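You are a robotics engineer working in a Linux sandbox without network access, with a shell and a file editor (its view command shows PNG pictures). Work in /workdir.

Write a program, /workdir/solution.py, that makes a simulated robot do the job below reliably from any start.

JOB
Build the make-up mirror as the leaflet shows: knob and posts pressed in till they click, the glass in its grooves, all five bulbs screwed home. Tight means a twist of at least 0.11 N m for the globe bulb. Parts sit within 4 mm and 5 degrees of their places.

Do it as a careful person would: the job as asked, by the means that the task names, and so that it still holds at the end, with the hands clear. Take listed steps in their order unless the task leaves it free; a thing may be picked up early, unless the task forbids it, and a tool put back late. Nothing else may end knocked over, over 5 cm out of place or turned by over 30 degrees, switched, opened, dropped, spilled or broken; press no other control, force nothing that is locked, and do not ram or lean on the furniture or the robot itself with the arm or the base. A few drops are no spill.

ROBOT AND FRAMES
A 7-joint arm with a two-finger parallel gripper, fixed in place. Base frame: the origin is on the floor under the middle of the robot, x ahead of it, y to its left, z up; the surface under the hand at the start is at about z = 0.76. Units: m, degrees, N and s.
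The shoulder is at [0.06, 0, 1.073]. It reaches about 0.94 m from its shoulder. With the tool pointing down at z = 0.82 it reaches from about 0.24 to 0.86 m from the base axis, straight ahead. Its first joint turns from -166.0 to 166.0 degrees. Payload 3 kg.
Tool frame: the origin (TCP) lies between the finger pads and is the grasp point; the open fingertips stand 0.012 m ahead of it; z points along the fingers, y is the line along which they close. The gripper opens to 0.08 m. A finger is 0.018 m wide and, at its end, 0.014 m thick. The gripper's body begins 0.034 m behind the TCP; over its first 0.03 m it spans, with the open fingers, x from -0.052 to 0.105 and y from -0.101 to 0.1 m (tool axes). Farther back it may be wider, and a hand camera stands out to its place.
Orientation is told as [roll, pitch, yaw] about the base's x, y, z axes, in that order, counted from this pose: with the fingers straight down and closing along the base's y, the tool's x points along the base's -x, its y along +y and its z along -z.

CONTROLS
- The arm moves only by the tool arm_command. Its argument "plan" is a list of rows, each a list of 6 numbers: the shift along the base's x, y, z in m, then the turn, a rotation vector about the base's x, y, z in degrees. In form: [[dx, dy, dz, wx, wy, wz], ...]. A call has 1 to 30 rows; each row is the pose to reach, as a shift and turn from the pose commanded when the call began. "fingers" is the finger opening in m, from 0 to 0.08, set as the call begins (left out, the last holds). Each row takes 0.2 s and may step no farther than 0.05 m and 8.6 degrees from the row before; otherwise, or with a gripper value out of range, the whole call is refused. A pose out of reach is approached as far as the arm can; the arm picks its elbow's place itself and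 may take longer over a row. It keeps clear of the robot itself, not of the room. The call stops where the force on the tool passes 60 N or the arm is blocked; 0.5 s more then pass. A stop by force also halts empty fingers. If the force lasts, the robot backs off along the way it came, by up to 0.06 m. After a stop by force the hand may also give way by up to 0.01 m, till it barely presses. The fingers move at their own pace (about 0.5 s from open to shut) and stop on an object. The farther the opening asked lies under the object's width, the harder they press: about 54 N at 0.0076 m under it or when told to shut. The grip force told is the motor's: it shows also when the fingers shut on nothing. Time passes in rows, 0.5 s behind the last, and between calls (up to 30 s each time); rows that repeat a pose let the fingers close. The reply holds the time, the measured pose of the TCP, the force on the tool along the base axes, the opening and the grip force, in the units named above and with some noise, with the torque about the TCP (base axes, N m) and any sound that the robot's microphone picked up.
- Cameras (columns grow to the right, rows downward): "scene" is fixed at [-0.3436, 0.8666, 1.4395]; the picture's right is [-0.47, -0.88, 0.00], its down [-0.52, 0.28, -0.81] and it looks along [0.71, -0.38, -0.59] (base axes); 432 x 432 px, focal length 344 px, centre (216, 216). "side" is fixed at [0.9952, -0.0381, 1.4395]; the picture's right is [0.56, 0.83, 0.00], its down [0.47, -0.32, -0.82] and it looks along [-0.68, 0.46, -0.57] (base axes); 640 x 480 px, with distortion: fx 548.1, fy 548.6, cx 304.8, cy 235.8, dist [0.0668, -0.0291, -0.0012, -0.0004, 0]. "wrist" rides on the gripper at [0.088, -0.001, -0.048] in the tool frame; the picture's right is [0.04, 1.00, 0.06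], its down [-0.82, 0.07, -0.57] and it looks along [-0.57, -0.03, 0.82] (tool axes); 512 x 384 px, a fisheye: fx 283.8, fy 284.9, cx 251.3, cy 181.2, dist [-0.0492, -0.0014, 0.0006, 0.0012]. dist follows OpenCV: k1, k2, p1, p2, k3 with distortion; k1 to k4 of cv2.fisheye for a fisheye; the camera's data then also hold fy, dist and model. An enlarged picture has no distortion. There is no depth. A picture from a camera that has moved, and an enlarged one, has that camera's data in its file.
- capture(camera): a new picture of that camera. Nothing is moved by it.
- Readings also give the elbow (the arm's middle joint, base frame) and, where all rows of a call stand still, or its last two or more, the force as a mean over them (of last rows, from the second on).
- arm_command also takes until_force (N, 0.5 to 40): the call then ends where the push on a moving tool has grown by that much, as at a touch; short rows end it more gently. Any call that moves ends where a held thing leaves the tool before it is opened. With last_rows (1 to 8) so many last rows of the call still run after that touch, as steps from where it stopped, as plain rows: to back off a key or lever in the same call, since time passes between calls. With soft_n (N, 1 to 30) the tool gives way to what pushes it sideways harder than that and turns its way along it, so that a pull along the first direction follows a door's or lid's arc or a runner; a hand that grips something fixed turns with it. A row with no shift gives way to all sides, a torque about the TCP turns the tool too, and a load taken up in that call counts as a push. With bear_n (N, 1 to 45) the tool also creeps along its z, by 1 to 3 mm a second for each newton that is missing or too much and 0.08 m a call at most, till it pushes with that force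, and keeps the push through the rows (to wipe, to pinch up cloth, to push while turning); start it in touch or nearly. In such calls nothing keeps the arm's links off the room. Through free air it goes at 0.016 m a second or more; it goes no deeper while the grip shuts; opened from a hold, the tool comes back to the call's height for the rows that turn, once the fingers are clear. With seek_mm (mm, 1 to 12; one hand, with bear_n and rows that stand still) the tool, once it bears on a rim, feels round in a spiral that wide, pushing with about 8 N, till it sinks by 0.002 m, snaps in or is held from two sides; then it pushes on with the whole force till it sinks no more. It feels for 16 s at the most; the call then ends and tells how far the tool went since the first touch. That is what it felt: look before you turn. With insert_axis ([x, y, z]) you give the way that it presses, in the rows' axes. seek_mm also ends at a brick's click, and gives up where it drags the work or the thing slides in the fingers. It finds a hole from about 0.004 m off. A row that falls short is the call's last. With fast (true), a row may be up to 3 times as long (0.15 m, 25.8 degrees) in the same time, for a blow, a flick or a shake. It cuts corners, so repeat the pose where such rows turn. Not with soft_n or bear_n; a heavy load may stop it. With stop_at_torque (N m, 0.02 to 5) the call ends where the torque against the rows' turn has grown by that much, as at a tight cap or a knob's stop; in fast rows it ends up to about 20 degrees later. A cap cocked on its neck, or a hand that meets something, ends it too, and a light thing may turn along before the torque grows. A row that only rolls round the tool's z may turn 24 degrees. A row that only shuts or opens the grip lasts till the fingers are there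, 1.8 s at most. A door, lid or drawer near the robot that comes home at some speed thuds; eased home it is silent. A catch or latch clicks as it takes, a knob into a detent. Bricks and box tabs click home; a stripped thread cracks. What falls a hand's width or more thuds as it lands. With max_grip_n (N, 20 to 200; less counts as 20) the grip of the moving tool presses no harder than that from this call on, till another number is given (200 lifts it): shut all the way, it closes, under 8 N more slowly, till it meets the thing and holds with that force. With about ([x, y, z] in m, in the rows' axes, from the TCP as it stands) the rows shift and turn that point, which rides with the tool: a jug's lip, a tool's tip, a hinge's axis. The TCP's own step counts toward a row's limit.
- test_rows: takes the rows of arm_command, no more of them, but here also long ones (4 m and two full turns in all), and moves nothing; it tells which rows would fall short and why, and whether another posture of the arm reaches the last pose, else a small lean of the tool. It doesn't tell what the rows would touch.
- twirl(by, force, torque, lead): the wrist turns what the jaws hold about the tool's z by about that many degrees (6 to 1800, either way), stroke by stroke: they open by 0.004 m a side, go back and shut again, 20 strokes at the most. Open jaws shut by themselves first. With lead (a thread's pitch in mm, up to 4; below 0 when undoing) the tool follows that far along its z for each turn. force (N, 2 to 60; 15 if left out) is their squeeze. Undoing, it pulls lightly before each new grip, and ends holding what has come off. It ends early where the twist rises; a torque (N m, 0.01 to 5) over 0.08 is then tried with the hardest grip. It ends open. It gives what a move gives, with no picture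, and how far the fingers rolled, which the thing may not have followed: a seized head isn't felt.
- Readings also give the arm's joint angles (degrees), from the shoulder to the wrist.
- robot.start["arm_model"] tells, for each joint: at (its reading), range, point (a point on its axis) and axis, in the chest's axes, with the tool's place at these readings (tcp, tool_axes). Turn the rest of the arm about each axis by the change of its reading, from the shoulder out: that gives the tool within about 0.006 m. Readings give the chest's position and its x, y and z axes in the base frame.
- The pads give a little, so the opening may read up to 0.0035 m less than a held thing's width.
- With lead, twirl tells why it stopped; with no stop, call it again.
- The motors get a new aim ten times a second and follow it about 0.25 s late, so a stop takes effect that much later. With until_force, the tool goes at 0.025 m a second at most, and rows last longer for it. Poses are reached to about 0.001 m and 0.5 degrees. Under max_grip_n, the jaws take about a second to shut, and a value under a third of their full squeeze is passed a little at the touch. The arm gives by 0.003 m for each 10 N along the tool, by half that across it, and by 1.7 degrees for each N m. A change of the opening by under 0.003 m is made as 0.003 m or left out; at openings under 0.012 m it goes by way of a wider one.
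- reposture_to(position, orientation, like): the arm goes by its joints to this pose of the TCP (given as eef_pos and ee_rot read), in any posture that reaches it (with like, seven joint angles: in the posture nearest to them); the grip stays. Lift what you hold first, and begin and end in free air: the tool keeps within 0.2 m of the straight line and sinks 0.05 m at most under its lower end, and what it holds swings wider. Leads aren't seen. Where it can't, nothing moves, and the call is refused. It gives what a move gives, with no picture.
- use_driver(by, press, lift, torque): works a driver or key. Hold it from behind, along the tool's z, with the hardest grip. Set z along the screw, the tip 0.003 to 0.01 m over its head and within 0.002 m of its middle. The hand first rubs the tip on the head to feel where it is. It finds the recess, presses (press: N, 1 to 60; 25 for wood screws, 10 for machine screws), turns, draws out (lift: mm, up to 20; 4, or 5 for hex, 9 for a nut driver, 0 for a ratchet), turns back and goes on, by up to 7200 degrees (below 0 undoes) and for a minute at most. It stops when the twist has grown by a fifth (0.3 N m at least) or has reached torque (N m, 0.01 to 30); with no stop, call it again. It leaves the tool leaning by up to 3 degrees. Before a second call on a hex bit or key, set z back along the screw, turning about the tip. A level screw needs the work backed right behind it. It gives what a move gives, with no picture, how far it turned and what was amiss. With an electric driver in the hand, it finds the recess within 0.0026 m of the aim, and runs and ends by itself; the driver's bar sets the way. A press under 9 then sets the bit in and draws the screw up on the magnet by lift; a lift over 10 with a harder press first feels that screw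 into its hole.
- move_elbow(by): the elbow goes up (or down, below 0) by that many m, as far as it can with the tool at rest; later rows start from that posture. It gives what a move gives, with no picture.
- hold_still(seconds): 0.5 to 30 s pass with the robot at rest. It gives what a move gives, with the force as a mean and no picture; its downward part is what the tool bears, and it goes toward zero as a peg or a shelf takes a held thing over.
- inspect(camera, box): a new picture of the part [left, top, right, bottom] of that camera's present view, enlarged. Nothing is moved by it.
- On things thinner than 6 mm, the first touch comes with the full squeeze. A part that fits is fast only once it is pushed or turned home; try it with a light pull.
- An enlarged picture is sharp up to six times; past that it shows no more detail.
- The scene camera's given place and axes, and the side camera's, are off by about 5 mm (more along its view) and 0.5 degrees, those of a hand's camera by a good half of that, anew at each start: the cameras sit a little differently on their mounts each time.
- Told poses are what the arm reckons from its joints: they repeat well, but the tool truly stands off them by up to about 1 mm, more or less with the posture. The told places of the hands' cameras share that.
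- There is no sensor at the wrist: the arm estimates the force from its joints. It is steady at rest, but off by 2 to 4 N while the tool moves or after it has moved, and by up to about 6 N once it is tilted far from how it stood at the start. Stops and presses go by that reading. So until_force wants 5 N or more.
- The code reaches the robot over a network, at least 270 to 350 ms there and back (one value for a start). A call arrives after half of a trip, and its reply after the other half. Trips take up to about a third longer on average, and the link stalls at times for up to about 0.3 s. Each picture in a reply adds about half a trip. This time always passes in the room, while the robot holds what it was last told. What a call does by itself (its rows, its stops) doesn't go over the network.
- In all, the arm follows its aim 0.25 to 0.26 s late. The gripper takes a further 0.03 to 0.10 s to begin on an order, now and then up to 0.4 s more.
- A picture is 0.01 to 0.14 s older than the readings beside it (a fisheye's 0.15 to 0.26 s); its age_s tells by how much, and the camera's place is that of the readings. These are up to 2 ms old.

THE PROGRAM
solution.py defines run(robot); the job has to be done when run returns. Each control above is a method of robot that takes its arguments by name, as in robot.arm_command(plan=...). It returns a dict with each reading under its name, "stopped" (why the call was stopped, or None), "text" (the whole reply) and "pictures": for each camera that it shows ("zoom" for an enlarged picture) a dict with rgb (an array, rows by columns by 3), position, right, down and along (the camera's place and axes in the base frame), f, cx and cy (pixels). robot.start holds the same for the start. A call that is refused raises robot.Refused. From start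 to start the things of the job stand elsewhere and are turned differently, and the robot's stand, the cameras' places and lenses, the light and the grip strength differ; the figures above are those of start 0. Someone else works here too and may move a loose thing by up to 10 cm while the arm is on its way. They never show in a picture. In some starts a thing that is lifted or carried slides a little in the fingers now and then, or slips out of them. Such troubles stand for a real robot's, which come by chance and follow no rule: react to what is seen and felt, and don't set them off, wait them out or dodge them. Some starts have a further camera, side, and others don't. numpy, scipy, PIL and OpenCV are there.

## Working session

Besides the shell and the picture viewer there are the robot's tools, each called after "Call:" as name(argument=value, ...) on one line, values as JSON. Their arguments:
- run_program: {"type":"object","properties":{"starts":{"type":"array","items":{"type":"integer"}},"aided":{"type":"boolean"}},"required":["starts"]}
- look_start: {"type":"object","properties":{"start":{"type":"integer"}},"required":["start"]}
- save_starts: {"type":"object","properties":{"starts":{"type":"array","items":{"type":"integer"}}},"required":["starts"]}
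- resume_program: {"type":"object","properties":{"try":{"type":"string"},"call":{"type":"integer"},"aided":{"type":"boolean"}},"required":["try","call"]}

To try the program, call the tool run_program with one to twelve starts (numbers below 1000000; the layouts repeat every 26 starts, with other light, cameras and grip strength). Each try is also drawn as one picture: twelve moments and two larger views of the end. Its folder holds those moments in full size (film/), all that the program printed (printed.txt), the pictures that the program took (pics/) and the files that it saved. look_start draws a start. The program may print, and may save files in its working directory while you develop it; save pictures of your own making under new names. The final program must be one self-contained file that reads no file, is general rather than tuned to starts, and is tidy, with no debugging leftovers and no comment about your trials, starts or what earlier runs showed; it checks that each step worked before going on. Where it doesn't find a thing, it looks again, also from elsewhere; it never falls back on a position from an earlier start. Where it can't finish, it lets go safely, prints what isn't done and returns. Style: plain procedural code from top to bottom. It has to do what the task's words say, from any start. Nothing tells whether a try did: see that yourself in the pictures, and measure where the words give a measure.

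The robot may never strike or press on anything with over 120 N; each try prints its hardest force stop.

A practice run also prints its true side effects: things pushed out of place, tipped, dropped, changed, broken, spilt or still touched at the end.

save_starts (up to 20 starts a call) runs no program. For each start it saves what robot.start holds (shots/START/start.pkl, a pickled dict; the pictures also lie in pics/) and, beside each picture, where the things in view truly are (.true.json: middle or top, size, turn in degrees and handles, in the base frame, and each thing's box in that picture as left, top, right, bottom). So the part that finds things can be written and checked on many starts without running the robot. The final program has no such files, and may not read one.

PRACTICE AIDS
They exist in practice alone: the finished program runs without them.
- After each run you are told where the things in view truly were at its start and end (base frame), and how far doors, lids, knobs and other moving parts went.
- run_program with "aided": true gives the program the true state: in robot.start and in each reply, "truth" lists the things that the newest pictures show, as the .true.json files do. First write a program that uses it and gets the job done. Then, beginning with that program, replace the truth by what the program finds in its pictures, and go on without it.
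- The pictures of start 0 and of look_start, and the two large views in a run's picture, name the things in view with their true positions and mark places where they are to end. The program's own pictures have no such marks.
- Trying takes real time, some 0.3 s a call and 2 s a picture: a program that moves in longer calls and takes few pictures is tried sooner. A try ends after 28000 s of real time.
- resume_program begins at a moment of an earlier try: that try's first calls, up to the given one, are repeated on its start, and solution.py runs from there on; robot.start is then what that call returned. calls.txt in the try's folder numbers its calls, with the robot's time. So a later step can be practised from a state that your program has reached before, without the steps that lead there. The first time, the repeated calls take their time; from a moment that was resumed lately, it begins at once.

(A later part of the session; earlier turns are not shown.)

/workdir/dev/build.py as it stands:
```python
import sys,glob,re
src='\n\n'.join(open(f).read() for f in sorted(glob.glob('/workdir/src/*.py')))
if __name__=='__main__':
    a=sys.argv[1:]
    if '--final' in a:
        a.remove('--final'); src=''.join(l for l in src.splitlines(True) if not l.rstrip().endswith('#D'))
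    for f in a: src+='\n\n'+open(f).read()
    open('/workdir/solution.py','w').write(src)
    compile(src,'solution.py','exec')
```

```bash
cd /workdir && ls src dev bak && wc -l src/*.py
```

```text
bak:
final_11a.py
src_1
src_10
src_11
src_2
src_3
src_4
src_5
src_6
src_7
src_8
src_9

dev:
build.py
calls.py
ed.py
eng.py
full.py
joints.py
lib0.py
lint.py
lst.py
m1.py
m2.py
marg.py
mont.py
moved.py
off.py
rec.py
resume.py
slide.py
tail.py
twirls.py

src:
a_head.py
b_arm.py
c_cam.py
d_parts.py
e_fit.py
f_move.py
g_find.py
h_hand.py
i_room.py
j_steps.py
k_run.py
  102 src/a_head.py
  130 src/b_arm.py
  128 src/c_cam.py
  280 src/d_parts.py
   92 src/e_fit.py
  145 src/f_move.py
  368 src/g_find.py
  409 src/h_hand.py
  167 src/i_room.py
  154 src/j_steps.py
   99 src/k_run.py
 2074 total
```

```bash
cd /workdir
cp -r src bak/src_12; python dev/build.py --final && python dev/lint.py; cat src/a_head.py src/b_arm.py src/c_cam.py
```

```text
unused globals ['run']
unused in board_edges {'eye'}
unused in clips_edges {'eye'}
no doc (>4 lines): line ring grasp_for
lines 2061 long 0 prints 3 4 blank False
"""Builds the make-up mirror: knob, two posts, glass, bulb rail and five bulbs.

A pose is a pair (position in m, 3 x 3 matrix of axes) in the base frame. The drawings of
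the parts are in mm; they are scaled by the kit's size, which is measured on the mirror base.
"""
import functools

import cv2
import numpy as np
from scipy import ndimage
from scipy.spatial import cKDTree
from scipy.spatial.transform import Rotation

MM = 0.001
EX, EY, EZ = np.eye(3)
LEVEL = np.eye(3)
TOOL_DOWN = np.diag([-1.0, 1.0, -1.0])
TABLE_HEIGHT = 0.76  # roughly; the true height is measured
SEATING_TORQUE, TIGHT_TORQUE = 0.06, 0.11  # N m
HARDEST_PUSH = 52    # N
STROKE = 108         # degrees; in a wider turn the open fingers would catch on the next bulb
LIFT = 0.026         # takes any part out of its holder
TRIES = 8            # for each part
PARTS = ['knob', 'post 1', 'post 2', 'glass', 'rail', *(f'bulb {k}' for k in range(1, 6))]

ARM = {}    # the robot, its last readings and what it holds
KIT = {}    # the kit's size and the surroundings
PLACE = {}  # the last seen pose of each part, by name


# ------------------------------------------------------------------ geometry

def unit(vector):
    return vector / np.maximum(np.linalg.norm(vector, axis=-1, keepdims=True), 1e-12)


def length(vector):
    return float(np.linalg.norm(vector))


def turn(vector):
    """The matrix of a rotation vector in degrees."""
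    return cv2.Rodrigues(np.radians(np.asarray(vector, float)))[0]


def turn_of(matrix):
    return Rotation.from_matrix(matrix).as_rotvec(degrees=True)


def swing(start, end):
    """The shortest rotation vector that takes one direction to another."""
    across = np.cross(start, end)
    return unit(across) * np.degrees(np.arctan2(length(across), start @ end))


def heading(vector):
    return np.degrees(np.arctan2(vector[..., 1], vector[..., 0]))


def wrapped(angle, low=-180.0):
    return (angle - low) % 360 + low


def compose(outer, inner):
    return outer[0] + outer[1] @ inner[0], outer[1] @ inner[1]


def inverse(pose):
    back = np.linalg.inv(pose[1])
    return -back @ pose[0], back


def shifted(pose, shift):
    return pose[0] + shift, pose[1]


def spun(pose, yaw, point=None):
    """A pose turned about the vertical through a point, or through itself."""
    point = pose[0] if point is None else point
    return point + turn(yaw * EZ) @ (pose[0] - point), turn(yaw * EZ) @ pose[1]


def tilt_of(direction):
    return np.degrees(np.arccos(np.clip(direction[..., 2], -1, 1)))


def on_part(pose, points):
    """Points of a part's drawing, in the base frame."""
    return pose[0] + np.asarray(points, float) @ pose[1].T * (KIT['scale'] * MM)


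def tool_axes(yaw, pitch=0.0, roll=0.0):
    return turn(yaw * EZ) @ turn(pitch * EY) @ turn(roll * EX) @ TOOL_DOWN


def pointing_down(axes):
    return turn(swing(axes[:, 2], -EZ)) @ axes


def grid(*ranges):
    """All combinations of some values, along the last axis."""
    return np.stack(np.meshgrid(*ranges, indexing='ij'), axis=-1).astype(float)
# ------------------------------------------------------------------ arm

def note(reply, aim=None):
    """Keeps a reply's readings. Tells whether the call ran to its end."""
    roll, pitch, yaw = reply['ee_rot']
    pose = np.array(reply['eef_pos']), tool_axes(yaw, pitch, roll)
    whole = not reply['stopped'] and 'out of reach' not in reply['text']
    ARM.update(pose=pose, aim=pose, width=reply['width'], force=np.array(reply['ft_force']),
               joints=np.array(reply['joint angles']), stopped=reply['stopped'])
    ARM['heard'] += str(reply.get('heard', ''))
    if aim is not None and whole:
        error = pose[0] - aim[0]
        skew = turn_of(pose[1] @ aim[1].T)
        loaded = length(ARM['force']) > 8
        share = 0.0 if loaded else 0.3 if length(error) < 1.5 * MM and length(skew) < 1 else 1.0
        ARM['aim'] = aim[0] + share * error, turn(share * skew) @ aim[1]
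    return whole


def as_rows(poses):
    position, axes = ARM['aim']
    return [np.r_[p - position, turn_of(r @ axes.T)].tolist() for p, r in poses]


def follow(poses, **options):
    """Moves through poses. Tells whether the arm got to the last one."""
    for first in range(0, len(poses), 20):
        part = poses[first:first + 20]
        if not note(ARM['robot'].arm_command(plan=as_rows(part), **options), part[-1]):
            return False
    return True


def set_fingers(width, squeeze=200):
    follow([ARM['aim']], fingers=float(width), max_grip_n=squeeze)


def linkage(angles):
    """The joints' points and axes and the tool's pose, for rows of joint angles."""
    model = ARM['model']
    axes, shift = np.tile(LEVEL, (len(angles), 1, 1)), np.tile(ARM['chest'], (len(angles), 1))
    points, spins = [], []
    for joint in range(7):
        points.append(axes @ model['point'][joint] + shift)
        spins.append(axes @ model['axis'][joint])
        change = angles[:, joint, None] - model['at'][joint]
        step = Rotation.from_rotvec(spins[-1] * change, degrees=True).as_matrix()
        axes, shift = step @ axes, np.einsum('nij,nj->ni', step, shift - points[-1]) + points[-1]
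    return (np.stack(points, 1), np.stack(spins, 1),
            axes @ model['tcp'] + shift, axes @ model['tool_axes'].T)


def postures(poses):
    """Elbow-up joint angles for tool poses, and the degrees left to the nearest limit."""
    positions, axes = (np.array(part) for part in zip(*poses))
    angles = np.tile([0.0, 15, 0, 115, 0, 50, 0], (len(poses), 1))
    angles[:, 0] = heading(positions - ARM['shoulder'])
    upright = axes @ TOOL_DOWN
    yaw = np.degrees(np.arctan2(upright[:, 1, 0] - upright[:, 0, 1],
                                upright[:, 0, 0] + upright[:, 1, 1]))
    angles[:, 6] = wrapped(angles[:, 0] - yaw, -225)
    for _ in range(25):
        points, spins, tcp, tool = linkage(angles)
        error = np.hstack([positions - tcp, 0.3 * np.radians(turn_of(axes @ tool.swapaxes(1, 2)))])
        effect = np.concatenate([np.cross(spins, tcp[:, None] - points), 0.3 * spins], axis=2)
        damped = effect.swapaxes(1, 2) @ effect + 2e-4 * np.eye(6)
        change = np.degrees(effect @ np.linalg.solve(damped, error[..., None]))[..., 0]
        angles += change / np.maximum(1, np.abs(change).max(1, keepdims=True) / 15)
    low, high = ARM['model']['range'].T.copy()
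    low[3] = 34  # the elbow is straight a little below this
    slack = np.minimum(angles - low, high - angles).min(1)
    return angles, np.where(np.abs(error).max(1) < MM, slack, -99)


def path(start, end, step=0.04, eased=True):
    """Poses along a straight line, rolling the way round that the last joint allows."""
    angles = postures([start, end])[0]
    if start is ARM['aim']:
        angles[0] = ARM['joints']
    sweep = wrapped(heading(end[0] - ARM['shoulder']) - heading(start[0] - ARM['shoulder']))
    lean = swing(start[1][:, 2], end[1][:, 2])
    roll = turn_of((turn(lean) @ start[1]).T @ end[1])[2]
    roll = wrapped(roll, angles[1, 6] - angles[0, 6] - sweep - 180)
    rows = max(length(end[0] - start[0]) / step, np.hypot(length(lean), roll) / 8)
    count = max(1, int(np.ceil(rows * (1.5 if eased else 1))))
    shares = np.arange(1, count + 1) / count
    if eased:
        shares = shares ** 2 * (3 - 2 * shares)
    return [(start[0] + s * (end[0] - start[0]), turn(s * lean) @ start[1] @ turn(s * roll * EZ))
            for s in shares]


def raise_elbow():
    """Brings the arm back to the elbow-up posture as far as it follows, in steps that are short
    enough to leave the tool at rest."""
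    aim, before = ARM['aim'], np.inf
    wanted = postures([aim])[0][0]
    angles = Rotation.from_matrix(aim[1] @ TOOL_DOWN).as_euler('xyz', degrees=True)
    while 7 < (left := np.abs(wanted - ARM['joints']).max()) < before - 3:
        like, before = ARM['joints'] + (wanted - ARM['joints']) / round(left / 14), left
        try:
            note(ARM['robot'].reposture_to(position=aim[0].tolist(), orientation=angles.tolist(),
                                           like=like.tolist()), aim)
        except ARM['robot'].Refused:
            print('   reposture refused', ARM['joints'], wanted)  #D
            return


def glide(pose, step=0.04):
    return follow(path(ARM['aim'], pose, step))


def creep(pose, step=0.004, force=6):
    """Goes slowly toward a pose. Tells whether it got there without touching anything."""
    return follow(path(ARM['aim'], pose, step, eased=False), until_force=force)


def edge_in(pose):
    """Creeps to a pose, and tries once more after a touch, as the force reading is noisy.
    Tells whether it got there."""
    return any(creep(pose) or length(ARM['pose'][0] - pose[0]) < 2 * MM for _ in range(2))


def within_reach(pose):
    """The pose, drawn in or out and turned about the vertical as far as the arm needs it."""
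    outward = unit((pose[0] - ARM['shoulder']) * [1, 1, 0])
    changes = grid(np.arange(-15, 8) * 0.02, [0, -25, 25, -50, 50]).reshape(-1, 2)
    changes = changes[np.argsort(np.abs(changes) @ [1, 0.001])]
    poses = [(pose[0] + shift * outward, turn(yaw * EZ) @ pose[1]) for shift, yaw in changes]
    return poses[np.argmax(np.minimum(postures(poses)[1], 12))]
# ------------------------------------------------------------------ cameras

def hand_blocks(width):
    """The fingers and the hand as boxes in the tool frame: middle and half sizes in mm."""
    half = width / MM / 2
    blocks = [box for side in (-1, 1) for box in (
        ([0, side * (half + 7.2), 2.5], [9.2, 7.2, 9.2]),
        ([0, side * (half + 14.5), -10], [10, 5, 4]),
        ([0, side * (half + 19), -24], [10.5, 6.5, 10]))]
    blocks += [([0, 0, -46], [23, 101, 12]), ([0, 0, -82], [31, 103, 24]),
               ([-41, 0, -64], [12, 18, 19]), ([0, -68, -122], [29, 27, 18]),
               ([56, 0, -80], [26, 8, 14]), (ARM['camera'][0] / MM + [3, 0, -7], [10, 18, 8]),
               (ARM['camera'][0] / MM + [7, 0, -19], [19, 18, 12])]
    return np.array(blocks, float)


def hand_screens(tool, laden=True):
    """The boxes that ride on the hand and hide things from its camera."""
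    screens = [(tool[0] + tool[1] @ middle, tool[1], half + 0.5 * MM)
               for middle, half in hand_blocks(ARM['width'])[:7] * MM]
    if laden and ARM['held']:
        part = compose(tool, ARM['grip'])
        screens.append(box_of(ARM['held'], part))
        if ARM['held'] == 'rail':
            screens += [(middle, part[1], np.full(3, 10 * MM))
                        for middle in on_part(part, SOCKETS - 10 * EZ)]
    return screens


def make_view(picture, on_hand=True):
    """A picture with its camera's data, and the boxes that hide things in it."""
    left, _, right = np.linalg.svd(np.array([picture[k] for k in ('right', 'down', 'along')]).T)
    return {'rgb': picture['rgb'], 'tone': np.sqrt(picture['rgb'].astype(np.float32) + 8),
            'told': (np.array(picture['position']), left @ right), 'on_hand': on_hand,
            'focal': np.array([picture['f'], picture.get('fy', picture['f'])]),
            'centre': np.array([picture['cx'], picture['cy']]) - 0.5,
            'model': picture.get('model'), 'dist': picture.get('dist'),
            'screens': hand_screens(ARM['pose']) if on_hand else []}


def view_from(tool):
    """The hand camera's data as they would be at a pose of the tool."""
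    return dict(ARM['lens'], told=compose(tool, ARM['camera']), screens=hand_screens(tool))


def eye_of(view):
    """The camera's pose, with the error of the hand camera's mount taken out."""
    mount = ARM['mount'] * view['on_hand']
    return compose(view['told'], (mount[:3] * MM, turn(mount[3:])))


def lens_gain(view, square):
    terms = {'fisheye': 4, 'radial': 2}.get(view['model'], 0)
    return 1 + sum(view['dist'][k] * square ** (k + 1) for k in range(terms))


def project(view, points):
    """The pixels at which points show."""
    eye, axes = eye_of(view)
    local = (points - eye) @ axes
    off_axis = np.hypot(local[..., 0], local[..., 1]) + 1e-12
    if view['model'] == 'fisheye':
        spread = np.arctan2(off_axis, local[..., 2])
    else:
        widest = 1.6 if view['model'] else 1e3
        spread = np.minimum(off_axis / np.maximum(local[..., 2], 1e-6), widest)
    gain = spread * lens_gain(view, spread ** 2) / off_axis
    return local[..., :2] * gain[..., None] * view['focal'] + view['centre']


def in_picture(view, pixels, border=3):
    size = np.array(view['rgb'].shape[1::-1])
    return np.all((pixels >= border) & (pixels < size - 1 - border), -1)


def sample(image, pixels, blend=cv2.INTER_LINEAR):
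    return cv2.remap(image, pixels.astype(np.float32), None, blend, borderMode=cv2.BORDER_REPLICATE)


def in_sight(view, points, screens=()):
    """Which points lie in the picture, hidden neither by the hand nor by the given boxes."""
    eye = eye_of(view)[0]
    seen = in_picture(view, project(view, points))
    for middle, axes, half in [*view['screens'], *screens]:
        start, way = (eye - middle) @ axes, (points - eye) @ axes + 1e-12
        near, far = (-half - start) / way, (half - start) / way
        enters, leaves = np.minimum(near, far).max(-1), np.maximum(near, far).min(-1)
        seen &= ~((enters < leaves) & (enters < 1) & (leaves > 0))
    return seen


def wide_view(camera='wrist'):
    return make_view(ARM['robot'].capture(camera=camera)['pictures'][camera], camera == 'wrist')


def close_view(point, radius):
    """An enlarged picture of the hand camera round a point."""
    lens = view_from(ARM['pose'])
    size = np.array(lens['rgb'].shape[1::-1])
    half = np.clip(lens['focal'][0] * np.arctan(radius / length(point - eye_of(lens)[0])), 30, 170)
    middle = np.clip(project(lens, point), half, size - half)
    box = [int(value) for value in np.r_[middle - half, middle + half]]
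    return make_view(ARM['robot'].inspect(camera='wrist', box=box)['pictures']['zoom'])


def wake(robot):
    """Takes in the robot's state at the start."""
    start = robot.start
    for table in (ARM, KIT, PLACE):
        table.clear()
    model = {key: np.array(value, float) for key, value in start['arm_model'].items()}
    chest = np.array(start['chest position'])
    ARM.update(robot=robot, model=model, chest=chest, shoulder=chest + model['point'][0],
               mount=np.zeros(6), heard='', held=None)
    KIT.update(scale=1.0,                     # the kit's size against the drawings
               measured=False,                # whether that size and the camera's mount are known
               room=np.zeros((0, 3)),         # points on the things round the board
               surveys=0, surveyed=False,     # looks over the table, and whether the last one holds
               missing=[],                    # the parts that it did not show
               fitted={'base': np.zeros(3)},  # the parts in their seats, with the seats
               screwed=set(), fast={'base'},  # the seated bulbs, and the parts that are home
               clipped=False,                 # whether the glass was put into its clips
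               troubles=0, failed=[])         # setbacks with the present part; grasps to avoid
    note(start)
    picture = start['pictures']['wrist']
    axes = np.array([picture[key] for key in ('right', 'down', 'along')]).T
    ARM['camera'] = compose(inverse(ARM['pose']), (np.array(picture['position']), axes))
    ARM['lens'] = make_view(picture)
```

```bash
cd /workdir && cat src/h_hand.py
```

```text
# ------------------------------------------------------------------ measuring parts closely

# For each kind, the middles (x toward the camera) and radii of the pictures that it is measured in.
SPOTS = {'base': [(BASE[2] * EZ, 135)],
         'knob': [(9 * EZ, 32)],
         'post': [(145 * EZ, 30), (40 * EZ, 50)],
         'fallen post': [(145 * EZ, 30), (10 * EZ, 30)],
         'glass': [(80 * EZ, 120), ([80, 0, 105], 28), ([85, 0, 10], 28)],
         'rail': [(25 * EZ, 140), ([60, 0, 25], 40)],
         'bulb': [(-8 * EZ, 48)]}


def pictures_of(name, pose):
    """Enlarged pictures of a part, from where the hand is."""
    side = [np.sign((compose(ARM['pose'], ARM['camera'])[0] - pose[0]) @ pose[1][:, 0]), 1, 1]
    spots = SPOTS['fallen post' if is_fallen_post(name) else kind_of(name)]
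    return [close_view(on_part(pose, np.multiply(middle, side)), radius * MM)
            for middle, radius in spots]


def refit(name, views, pose, play, pivot=None):
    """Fits a part from several poses within its play, and again round the best while it gains."""
    screens, drawing = screens_but(name), drawing_of(name)
    hinge = compose(inverse(pose), pivot or (pose[0], LEVEL))
    nudges = [np.zeros(6)] + [size * step for step in np.diag(play) if step.max() >= 1
                              for size in (-2.2, -0.9, 0.9, 2.2)]
    for _ in range(4):
        finds = []
        for nudge in nudges:
            moved = compose(compose(pose, hinge), (nudge[:3] * MM, turn(nudge[3:])))
            found, match = fit(views, drawing, compose(moved, inverse(hinge)), play,
                               pivot=moved, screens=screens)
            finds.append((found, match - 0.015 * nudge.any()))
        pose, match = ranked(views, drawing, finds, screens)[0]
        if match < finds[0][1] + 0.03:
            break
    show(name, views, (pose, match), drawing)  #D
    return pose, match


def locate(name, views):
    """Measures a loose part near where it was last seen; the last picture has to bear it out."""
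    kind, guesses, pivot = kind_of(name), [PLACE[name]], None
    play = {'bulb': [3, 3, 2, 6, 6, 8], 'knob': [3, 3, 0.5, 0, 0, 0],
            'post': [2, 2, 1, 0.7, 0.7, 4]}.get(kind, [3, 3, 0.5, 0, 0, 1.5])
    if kind == 'glass' and KIT['clipped']:  # it may lean in its clips
        play[3], pivot = 2.5, (on_part(PLACE[name], GLASS[2] * EZ), PLACE[name][1])
    if kind == 'post':
        guesses.append((PLACE[name][0], PLACE[name][1] @ turn(90 * EZ)))
    if is_fallen_post(name):  # either end may be its top
        play, pivot = [2, 2, 3, 1, 1, 2], box_of(name, PLACE[name])[:2]
        guesses += [(on_part(pose, POST[2] * EZ), pose[1] @ turn(180 * EX)) for pose in guesses]
    finds = [refit(name, views, guess, play, pivot) for guess in guesses]
    pose = best_of(finds)[0]
    _, match = fit(views[-1:], drawing_of(name), pose, [0.5] * 6, (1, 0.7),
                   screens=screens_but(name))
    print('   locate', name, loc(pose), 'change', loc(pose, PLACE[name]), '%.2f' % match, np.array([f[1] for f in finds]) if len(finds) > 2 else '')  #D
    if match < 0.35:
        raise LookupError(f'the {kind} is not where it was')
    PLACE[name] = pose


def face(name, axes):
    """Brings the camera to where it sees the whole of a part."""
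    kind = kind_of(name)
    set_fingers(0.08)
    go_and_see(name, on_part(PLACE[name], skin_of(kind)[::17]), axes, 0.15 + SPOTS[kind][0][1] * MM)


def look_in_hand(earlier=()):
    """Measures how the held part sits between the fingers, where it may have slid.
    Earlier pictures of it count as well."""
    name, pose = ARM['held'], compose(ARM['pose'], ARM['grip'])
    views = pictures_of(name, pose)
    views = [dict(view, told=views[0]['told'], screens=hand_screens(ARM['pose'], laden=False))
             for view in [*earlier, *views]]
    plays = {bulb_edges: [2, 0.4, 2, 4, 5, 4], glass_edges: [1, 0.4, 0.3, 0.5, 1, 0.5],
             glass_top_edges: [0.9, 0.4, 0.3, 0.5, 0.1, 0.5]}
    play = plays.get(drawing_of(name), [2, 0.4, 2, 0.5, 2, 0.5])
    found, match = refit(name, views, pose, play, ARM['pose'])
    if match < 0.7:
        wider = refit(name, views, pose, np.multiply(play, [2, 1, 2.5, 1, 2, 1]), ARM['pose'])
        found, match = best_of([(found, match + 0.03), wider])
    print('   in hand', name, loc(found, pose), '%.2f' % match, vs_truth(name, found))  #D
    if match < 0.25:
        raise RuntimeError(f'the {kind_of(name)} is not to be seen in the fingers')
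    ARM['grip'] = compose(inverse(ARM['pose']), found)


# ------------------------------------------------------------------ choosing grips
# A grasp is a pose of the tool at a part; a grip is the part's pose in the tool's frame.

# For each kind: how high it is gripped, what the fingers open beyond its width and how deep it
# goes into its seat (mm), the squeeze and the push in that grip (N), and the turns about its own
# axis after which it is the same.
ANY_WAY = range(0, 360, 15)
HANDLING = {
    'knob': dict(grip=16.0, extra=12, depth=11.45, squeeze=200, push=22, twins=ANY_WAY),
    'post': dict(grip=141.0, extra=18, depth=20.7, squeeze=200, push=45, twins=(0, 180)),
    'glass': dict(grip=109.0, extra=20, depth=134.3, squeeze=200, push=0, twins=(0, 180)),
    'rail': dict(grip=14.5, extra=12, depth=11.1, squeeze=200, push=15, twins=(0, 180)),
    'bulb': dict(grip=4.0, extra=10, depth=7.5, squeeze=25, push=0, twins=ANY_WAY)}


def span_of(name, grip):
    """From where to where a part reaches between the pads."""
    points = on_part(grip, skin_of(kind_of(name)))
    across = points[np.abs(points[:, [0, 2]]).max(1) < 10 * MM, 1]
    return np.array([across.min(initial=0), across.max(initial=0)])


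def opening_for(name, grip):
    return min(np.ptp(span_of(name, grip)) + HANDLING[kind_of(name)]['extra'] * MM, 0.08)


def backed(tool, distance):
    return shifted(tool, -distance * tool[1][:, 2])


def bulb_grasps(bulb, steps, extra):
    """Across the globe, best with the cap toward the camera; or else from end to end."""
    yaw, pitch, roll = grid(*map(range, (0, -30, -20), (360, 61, 21), steps)).reshape(-1, 3).T
    angles = np.c_[roll, pitch, yaw + heading(bulb[1][:, 2])]
    tools = Rotation.from_euler('xyz', angles, degrees=True).as_matrix() @ TOOL_DOWN
    caps, costs, grasps = -bulb[1][:, 2] @ tools, extra + (pitch / 35) ** 2 + (roll / 25) ** 2, []
    fingertips = hand_blocks(0.044)[[0, 3]].swapaxes(0, 1)
    for axes, cap, cost, lean in zip(tools, caps, costs, tilt_of(caps @ turn(15 * EY))):
        if abs(cap[1]) < 0.75 and cap[2] > -0.75:
            aside = 4 * np.sign(cap[0]) * (abs(cap[1]) > 0.6)  # keeps the fingers off the neck
            cost += lean / 25 + 5 * abs(cap[1]) + 5 * (cap[0] < -0.1) + abs(aside)
            for globe in np.array([[aside, 0, short] for short in (0, 3, 6)]):
                if box_gaps(globe + np.outer([14, 19, 25], cap), *fingertips).min() > 10:
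                    grasps.append((cost + globe[2] / 2.5, (bulb[0] - axes @ globe * MM, axes)))
        elif abs(cap[1]) > 0.88 and abs(cap[0]) < 0.37 and cap[2] < 0.33:
            middle = axes @ [16 * cap[0], 16 * cap[1] - 5.5 * np.sign(cap[1]), 0] * MM
            grasps.append((cost + 8 + 30 * (1 - abs(cap[1])), (bulb[0] + middle, axes)))
    return grasps


def fallen_post_grasps(post):
    """Anywhere along a lying post, above its axis, so that the fingertips stay off the ground."""
    choices = grid(range(0, 360, 90), range(-90, 91, 5), range(141, 60, -15), [4, 7]).reshape(-1, 4)
    grasps = []
    for yaw, pitch, height, above in choices:
        axes, rest = post[1] @ tool_axes(yaw, pitch), POST[2] - height
        if axes[2, 2] < -0.5 and rest * np.cos(np.radians(pitch)) < 25:
            point = on_part(post, height * EZ) + above * MM * EZ
            grasps.append((abs(pitch) / 12 + above / 4 + abs(height - 110) / 30, (point, axes)))
    return grasps


def grasps_of(name):
    """The grasps of a part, each with a cost for how awkward it is."""
    kind, part = kind_of(name), PLACE[name]
    if kind == 'bulb':
        return bulb_grasps(part, (10, 10, 10), 0) + bulb_grasps(part, (7, 2, 8), 9)
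    if is_fallen_post(name):
        return fallen_post_grasps(part)
    yaws = range(0, 360, {'knob': 15, 'post': 90}.get(kind, 180))
    shifts, grasps = {'glass': [-9], 'rail': [0, -28, 28, -52, 52]}.get(kind, [0]), []
    for yaw, pitch, shift in grid(yaws, range(-80, 81, 5), shifts).reshape(-1, 3):
        point = HANDLING[kind]['grip'] * EZ + shift * turn(yaw * EZ)[:, 0]
        grasps.append((abs(pitch) / 12 + abs(shift) / 30,
                       (on_part(part, point), part[1] @ tool_axes(yaw, pitch))))
    return grasps


def failures_at(tool):
    """How often a grasp like this one could not be reached."""
    return sum(length(tool[0] - other[0]) < 0.015 and abs(tool[1][:, 1] @ other[1][:, 1]) > 0.91
               for other in KIT['failed'])


def tightness(tools, widths, around, rise):
    """A cost for how tight it is at these poses, and behind and above them."""
    widths = np.broadcast_to(widths, len(tools))
    room = leeway(tools, widths, around)
    for others in ([backed(tool, 0.02) for tool in tools], [backed(tool, 0.04) for tool in tools],
                   [shifted(tool, rise * EZ) for tool in tools]):
        left = np.flatnonzero(room > 1)
        if len(left):
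            poses = [others[k] for k in left]
            room[left] = np.minimum(room[left], leeway(poses, widths[left], around))
    return np.where(room > 1, 14 / np.maximum(room, 1), np.inf)


def come_to(tools, width, where, *skipped):
    """Brings the hand to just short of the roomiest of some poses, and gives that one."""
    wound_up = np.abs(postures(tools)[0][:, 6] + 100)  # the last joint needs room to screw
    costs = tightness(tools, width, obstacles(*skipped), 0.04) + wound_up / 50
    if costs.min() == np.inf:
        raise RuntimeError(f'there is no room {where}')
    set_fingers(width)
    travel(backed(tools[costs.argmin()], 0.04))
    return tools[costs.argmin()]


def best_twin(name, seat, grip, around):
    """Which way round to put a part into its seat, held like that: the cost and its pose."""
    how = HANDLING[kind_of(name)]
    seats = [spun(seat, yaw) for yaw in (ANY_WAY if is_lying(name) else how['twins'])]
    tools = [compose(pose, inverse(grip)) for pose in seats]
    costs = tightness(tools, opening_for(name, grip), around, (how['depth'] + 15) * MM)
    angles, slack = postures(tools)
    costs += np.abs(angles[:, 6] + 10) / 300 + 10 / np.maximum(slack, 1)
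    return costs.min(), seats[costs.argmin()]


def best_grasp(name, seat):
    """The grasp that suits both the place where a part lies and its seat: its cost and pose."""
    grasps = [(cost + 8 * failures_at(tool), tool) for cost, tool in grasps_of(name)]
    grasps.sort(key=lambda grasp: grasp[0])
    around, best, at_seat = obstacles(name), (np.inf, None), {}
    for first in range(0, len(grasps), 60):
        costs, tools = zip(*grasps[first:first + 60])
        if costs[0] + 3 > best[0]:
            break
        grips = [compose(inverse(tool), PLACE[name]) for tool in tools]
        widths = [opening_for(name, grip) for grip in grips]
        costs = costs + tightness(tools, widths, around, 0 if is_lying(name) else LIFT)
        for index in np.argsort(costs):
            if costs[index] + 0.7 < best[0]:
                hold = first + index
                if kind_of(name) in ('knob', 'bulb'):  # round: only the hand's lean counts
                    hold = tuple(np.round(12 * grips[index][1] @ seat[1][2]))
                if hold not in at_seat:
                    at_seat[hold] = best_twin(name, seat, grips[index], around)[0]
                if costs[index] + at_seat[hold] < best[0]:
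                    best = costs[index] + at_seat[hold], tools[index]
    return best


def grasp_for(name, seat):
    _, grasp = best_grasp(name, seat)
    if grasp is None:
        raise RuntimeError(f'there is no room to grip the {kind_of(name)}')
    print('   grasp', name, '%.1f' % _, loc((grasp[0], grasp[1] @ TOOL_DOWN)))  #D
    return grasp


def way_into(seat):
    """The held part's pose in a seat, turned so that the hand has the most room."""
    cost, pose = best_twin(ARM['held'], seat, ARM['grip'], obstacles())
    if cost == np.inf:
        raise RuntimeError(f"there is no room to put the {kind_of(ARM['held'])} down")
    return pose


# ------------------------------------------------------------------ handling

def check_hold():
    if ARM['width'] < 0.3 * ARM['gripped']:
        raise LookupError(f"the {kind_of(ARM['held'])} has slipped out of the fingers")


def line_up(name, seat):
    """Looks at a part from aside and from just short of its grasp, till the two agree.
    Gives the grasp."""
    kind = kind_of(name)
    face(name, turn(40 * EZ) @ grasp_for(name, seat)[1])
    views = pictures_of(name, PLACE[name])
    locate(name, views)
    for _ in range(3):
        planned = grasp_for(name, seat)
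        grip = compose(inverse(planned), PLACE[name])
        set_fingers(opening_for(name, grip))
        try:
            travel(backed(planned, 0.04))
        except RuntimeError:
            KIT['failed'].append(planned)
            raise
        views.append(close_view(planned[0], min(SPOTS[kind][0][1] * MM, 0.06)))
        locate(name, views)
        grasp = compose(PLACE[name], inverse(grip))
        if kind == 'bulb':
            turned = length(swing(planned[1] @ grip[1][:, 2], PLACE[name][1][:, 2]))
            grasp = PLACE[name][0] - planned[1] @ grip[0], planned[1]
        else:
            turned = length(turn_of(grasp[1] @ planned[1].T))
        if length(grasp[0] - planned[0]) < 2 * MM and turned < 6:
            break
    return grasp


def take_hold(name, seat):
    """Grips a part, and checks by the fingers' opening that they hold it."""
    kind, grasp = kind_of(name), line_up(name, seat)
    if not (edge_in(backed(grasp, 0.025)) and edge_in(grasp)):
        KIT['failed'].append(grasp)
        raise RuntimeError(f'the fingers met something beside the {kind}')
    set_fingers(0, HANDLING[kind]['squeeze'])
    width = np.ptp(span_of(name, compose(inverse(grasp), PLACE[name])))
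    print('   gripped %.1f of %.1f' % (ARM['width'] * 1000, width * 1000), 'off', (ARM['pose'][0] - grasp[0]) * 1000, ARM['force'])  #D
    if abs(ARM['width'] + MM - width) > max(3.5 * MM, 0.16 * width) or ARM['width'] < MM:
        raise RuntimeError(f'the fingers missed the {kind}')
    ARM.update(held=name, grip=compose(inverse(ARM['pose']), PLACE[name]), gripped=ARM['width'])


def pull_up():
    """Raises the held part, too gently to lift the board. Tells whether it came along."""
    name = ARM['held']
    way = PLACE[name][1][:, 2] if kind_of(name) == 'post' else EZ
    goal = backed(ARM['aim'], LIFT) if is_lying(name) else shifted(ARM['aim'], LIFT * way)
    came = creep(goal, 1.5 * MM, 8) or creep(goal, 1.5 * MM, 8)
    check_hold()
    return came


def let_go():
    """Opens the fingers a little and backs away from the part."""
    name, ARM['held'] = ARM['held'], None
    PLACE[name], width = compose(ARM['pose'], ARM['grip']), ARM['width']
    if name == 'glass':  # it settles between the fingers before they leave it
        set_fingers(width + 3.2 * MM)
        follow([ARM['aim']] * 10)
    set_fingers(min(width + (HANDLING[kind_of(name)]['extra'] + 1) * MM, 0.08))
    glide(backed(ARM['aim'], 0.045), 0.012)


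def pick_up(name, seat):
    """Grips a part and lifts it. Tells whether it came; if not, it is left where it is."""
    take_hold(name, seat)
    if pull_up():
        return True
    creep(compose(PLACE[name], inverse(ARM['grip'])), 1.5 * MM)
    let_go()
    return False


def gap_to(seat):
    return (compose(ARM['pose'], ARM['grip'])[0] - seat[0])[2] / MM


def hover_over(seat, depth):
    """Brings the held part over a seat and measures it there. Gives its pose in that seat."""
    seat, earlier = way_into(seat), []
    tool = compose(shifted(seat, (depth + 0.02) * EZ), inverse(ARM['grip']))
    if ARM['held'] == 'glass':  # from another place it mirrors other edges, but its own stay
        travel(shifted(tool, 0.03 * EZ))
        earlier = pictures_of('glass', compose(ARM['pose'], ARM['grip']))
    travel(tool)
    check_hold()
    look_in_hand(earlier)
    return seat


def sink_to(seat, depth):
    """Goes straight down till the held part rests. Tells whether it is in its seat then.
    The glass may rest early, as it does not show how far it has slid down in the fingers."""
    if gap_to(seat) < 12 or creep(shifted(ARM['aim'], -(gap_to(seat) - 8) * MM * EZ)):
        creep(shifted(ARM['aim'], -(gap_to(seat) + 6) * MM * EZ), 0.002)
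    check_hold()
    print('   lowered', ARM['held'], loc(compose(ARM['pose'], ARM['grip']), seat), ARM['force'], ARM['heard'])  #D
    if gap_to(seat) < -4.5 and not ARM['stopped']:
        raise LookupError(f"there is nothing under the {kind_of(ARM['held'])}")
    allowed = max(12, depth / MM / 5) if ARM['held'] == 'glass' else 4
    return gap_to(seat) < allowed or 'snap' in ARM['heard']


def lower_into(seat, depth):
    """Lowers the held part into its seat, and feels for the way in where it meets the rim."""
    tool, ARM['heard'] = compose(seat, inverse(ARM['grip'])), ''
    glide(shifted(tool, (depth + 0.015) * EZ), 0.01)
    creep(shifted(tool, (depth + 0.003) * EZ))
    miss = (compose(ARM['pose'], ARM['grip'])[0] - seat[0]) * [1, 1, 0]
    entered = not depth or creep(shifted(tool, (depth - 0.005) * EZ - 0.5 * miss), 0.002)
    if entered and sink_to(seat, depth):
        return
    if depth:
        print('   on the rim at %.1f' % gap_to(seat))  #D
        note(ARM['robot'].arm_command(plan=[[0] * 6] * 3, bear_n=10, seek_mm=3,
                                      insert_axis=[0, 0, -1]))
    if not sink_to(seat, depth):
        raise RuntimeError(f"the {kind_of(ARM['held'])} did not go all the way down")


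def feel_into(seat, depth):
    """Lowers the held bulb into its socket, lightly, as a push could lever the rail off its posts.
    Where it stops short, it tries a little to each side: on the rim the height then changes,
    on the thread it does not."""
    tool, gaps = compose(seat, inverse(ARM['grip'])), []
    sides = turn(heading(tool[1][:, 1]) * EZ)[:, :2] * MM
    for aside in ((0, 0), (0, 1.5), (0, -1.5), (1.5, 0), (-1.5, 0), (0, 3), (0, -3)):
        aim = shifted(tool, sides @ aside)
        glide(shifted(aim, (depth + 0.003) * EZ), 0.005)
        miss = (ARM['pose'][0] - aim[0]) * [1, 1, 0]
        creep(shifted(aim, -0.5 * miss), 1.5 * MM)
        check_hold()
        print('   felt', aside, loc(compose(ARM['pose'], ARM['grip']), seat), ARM['force'])  #D
        gaps.append(gap_to(seat))
        if gaps[-1] < 3.3 or (len(gaps) > 4 and gaps[-1] < 6 and np.ptp(gaps[-4:]) < 1):
            return
    raise RuntimeError('the bulb did not go into its socket')


def press(limit):
    """Pushes straight down, harder and harder, till a click or till the limit in N."""
    start = ARM['pose']
    for _ in range(20):
        if 'snap' in ARM['heard'] or ARM['force'][2] > limit:
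            break
        drift = (ARM['pose'][0] - start[0]) * [1, 1, 0]
        skew = turn_of(ARM['pose'][1] @ start[1].T)
        upright = ARM['aim'][0] - drift, turn(-skew) @ ARM['aim'][1]
        follow([shifted(upright, -deeper * MM * EZ) for deeper in (0.7, 1.4, 2, 2.5, 2.5)])
        if start[0][2] - ARM['pose'][0][2] > 2.8 * MM:
            break
    print('   pressed', (ARM['pose'][0] - start[0]) * 1000, ARM['force'], ARM['heard'])  #D
    follow([ARM['pose']] * 2)
```

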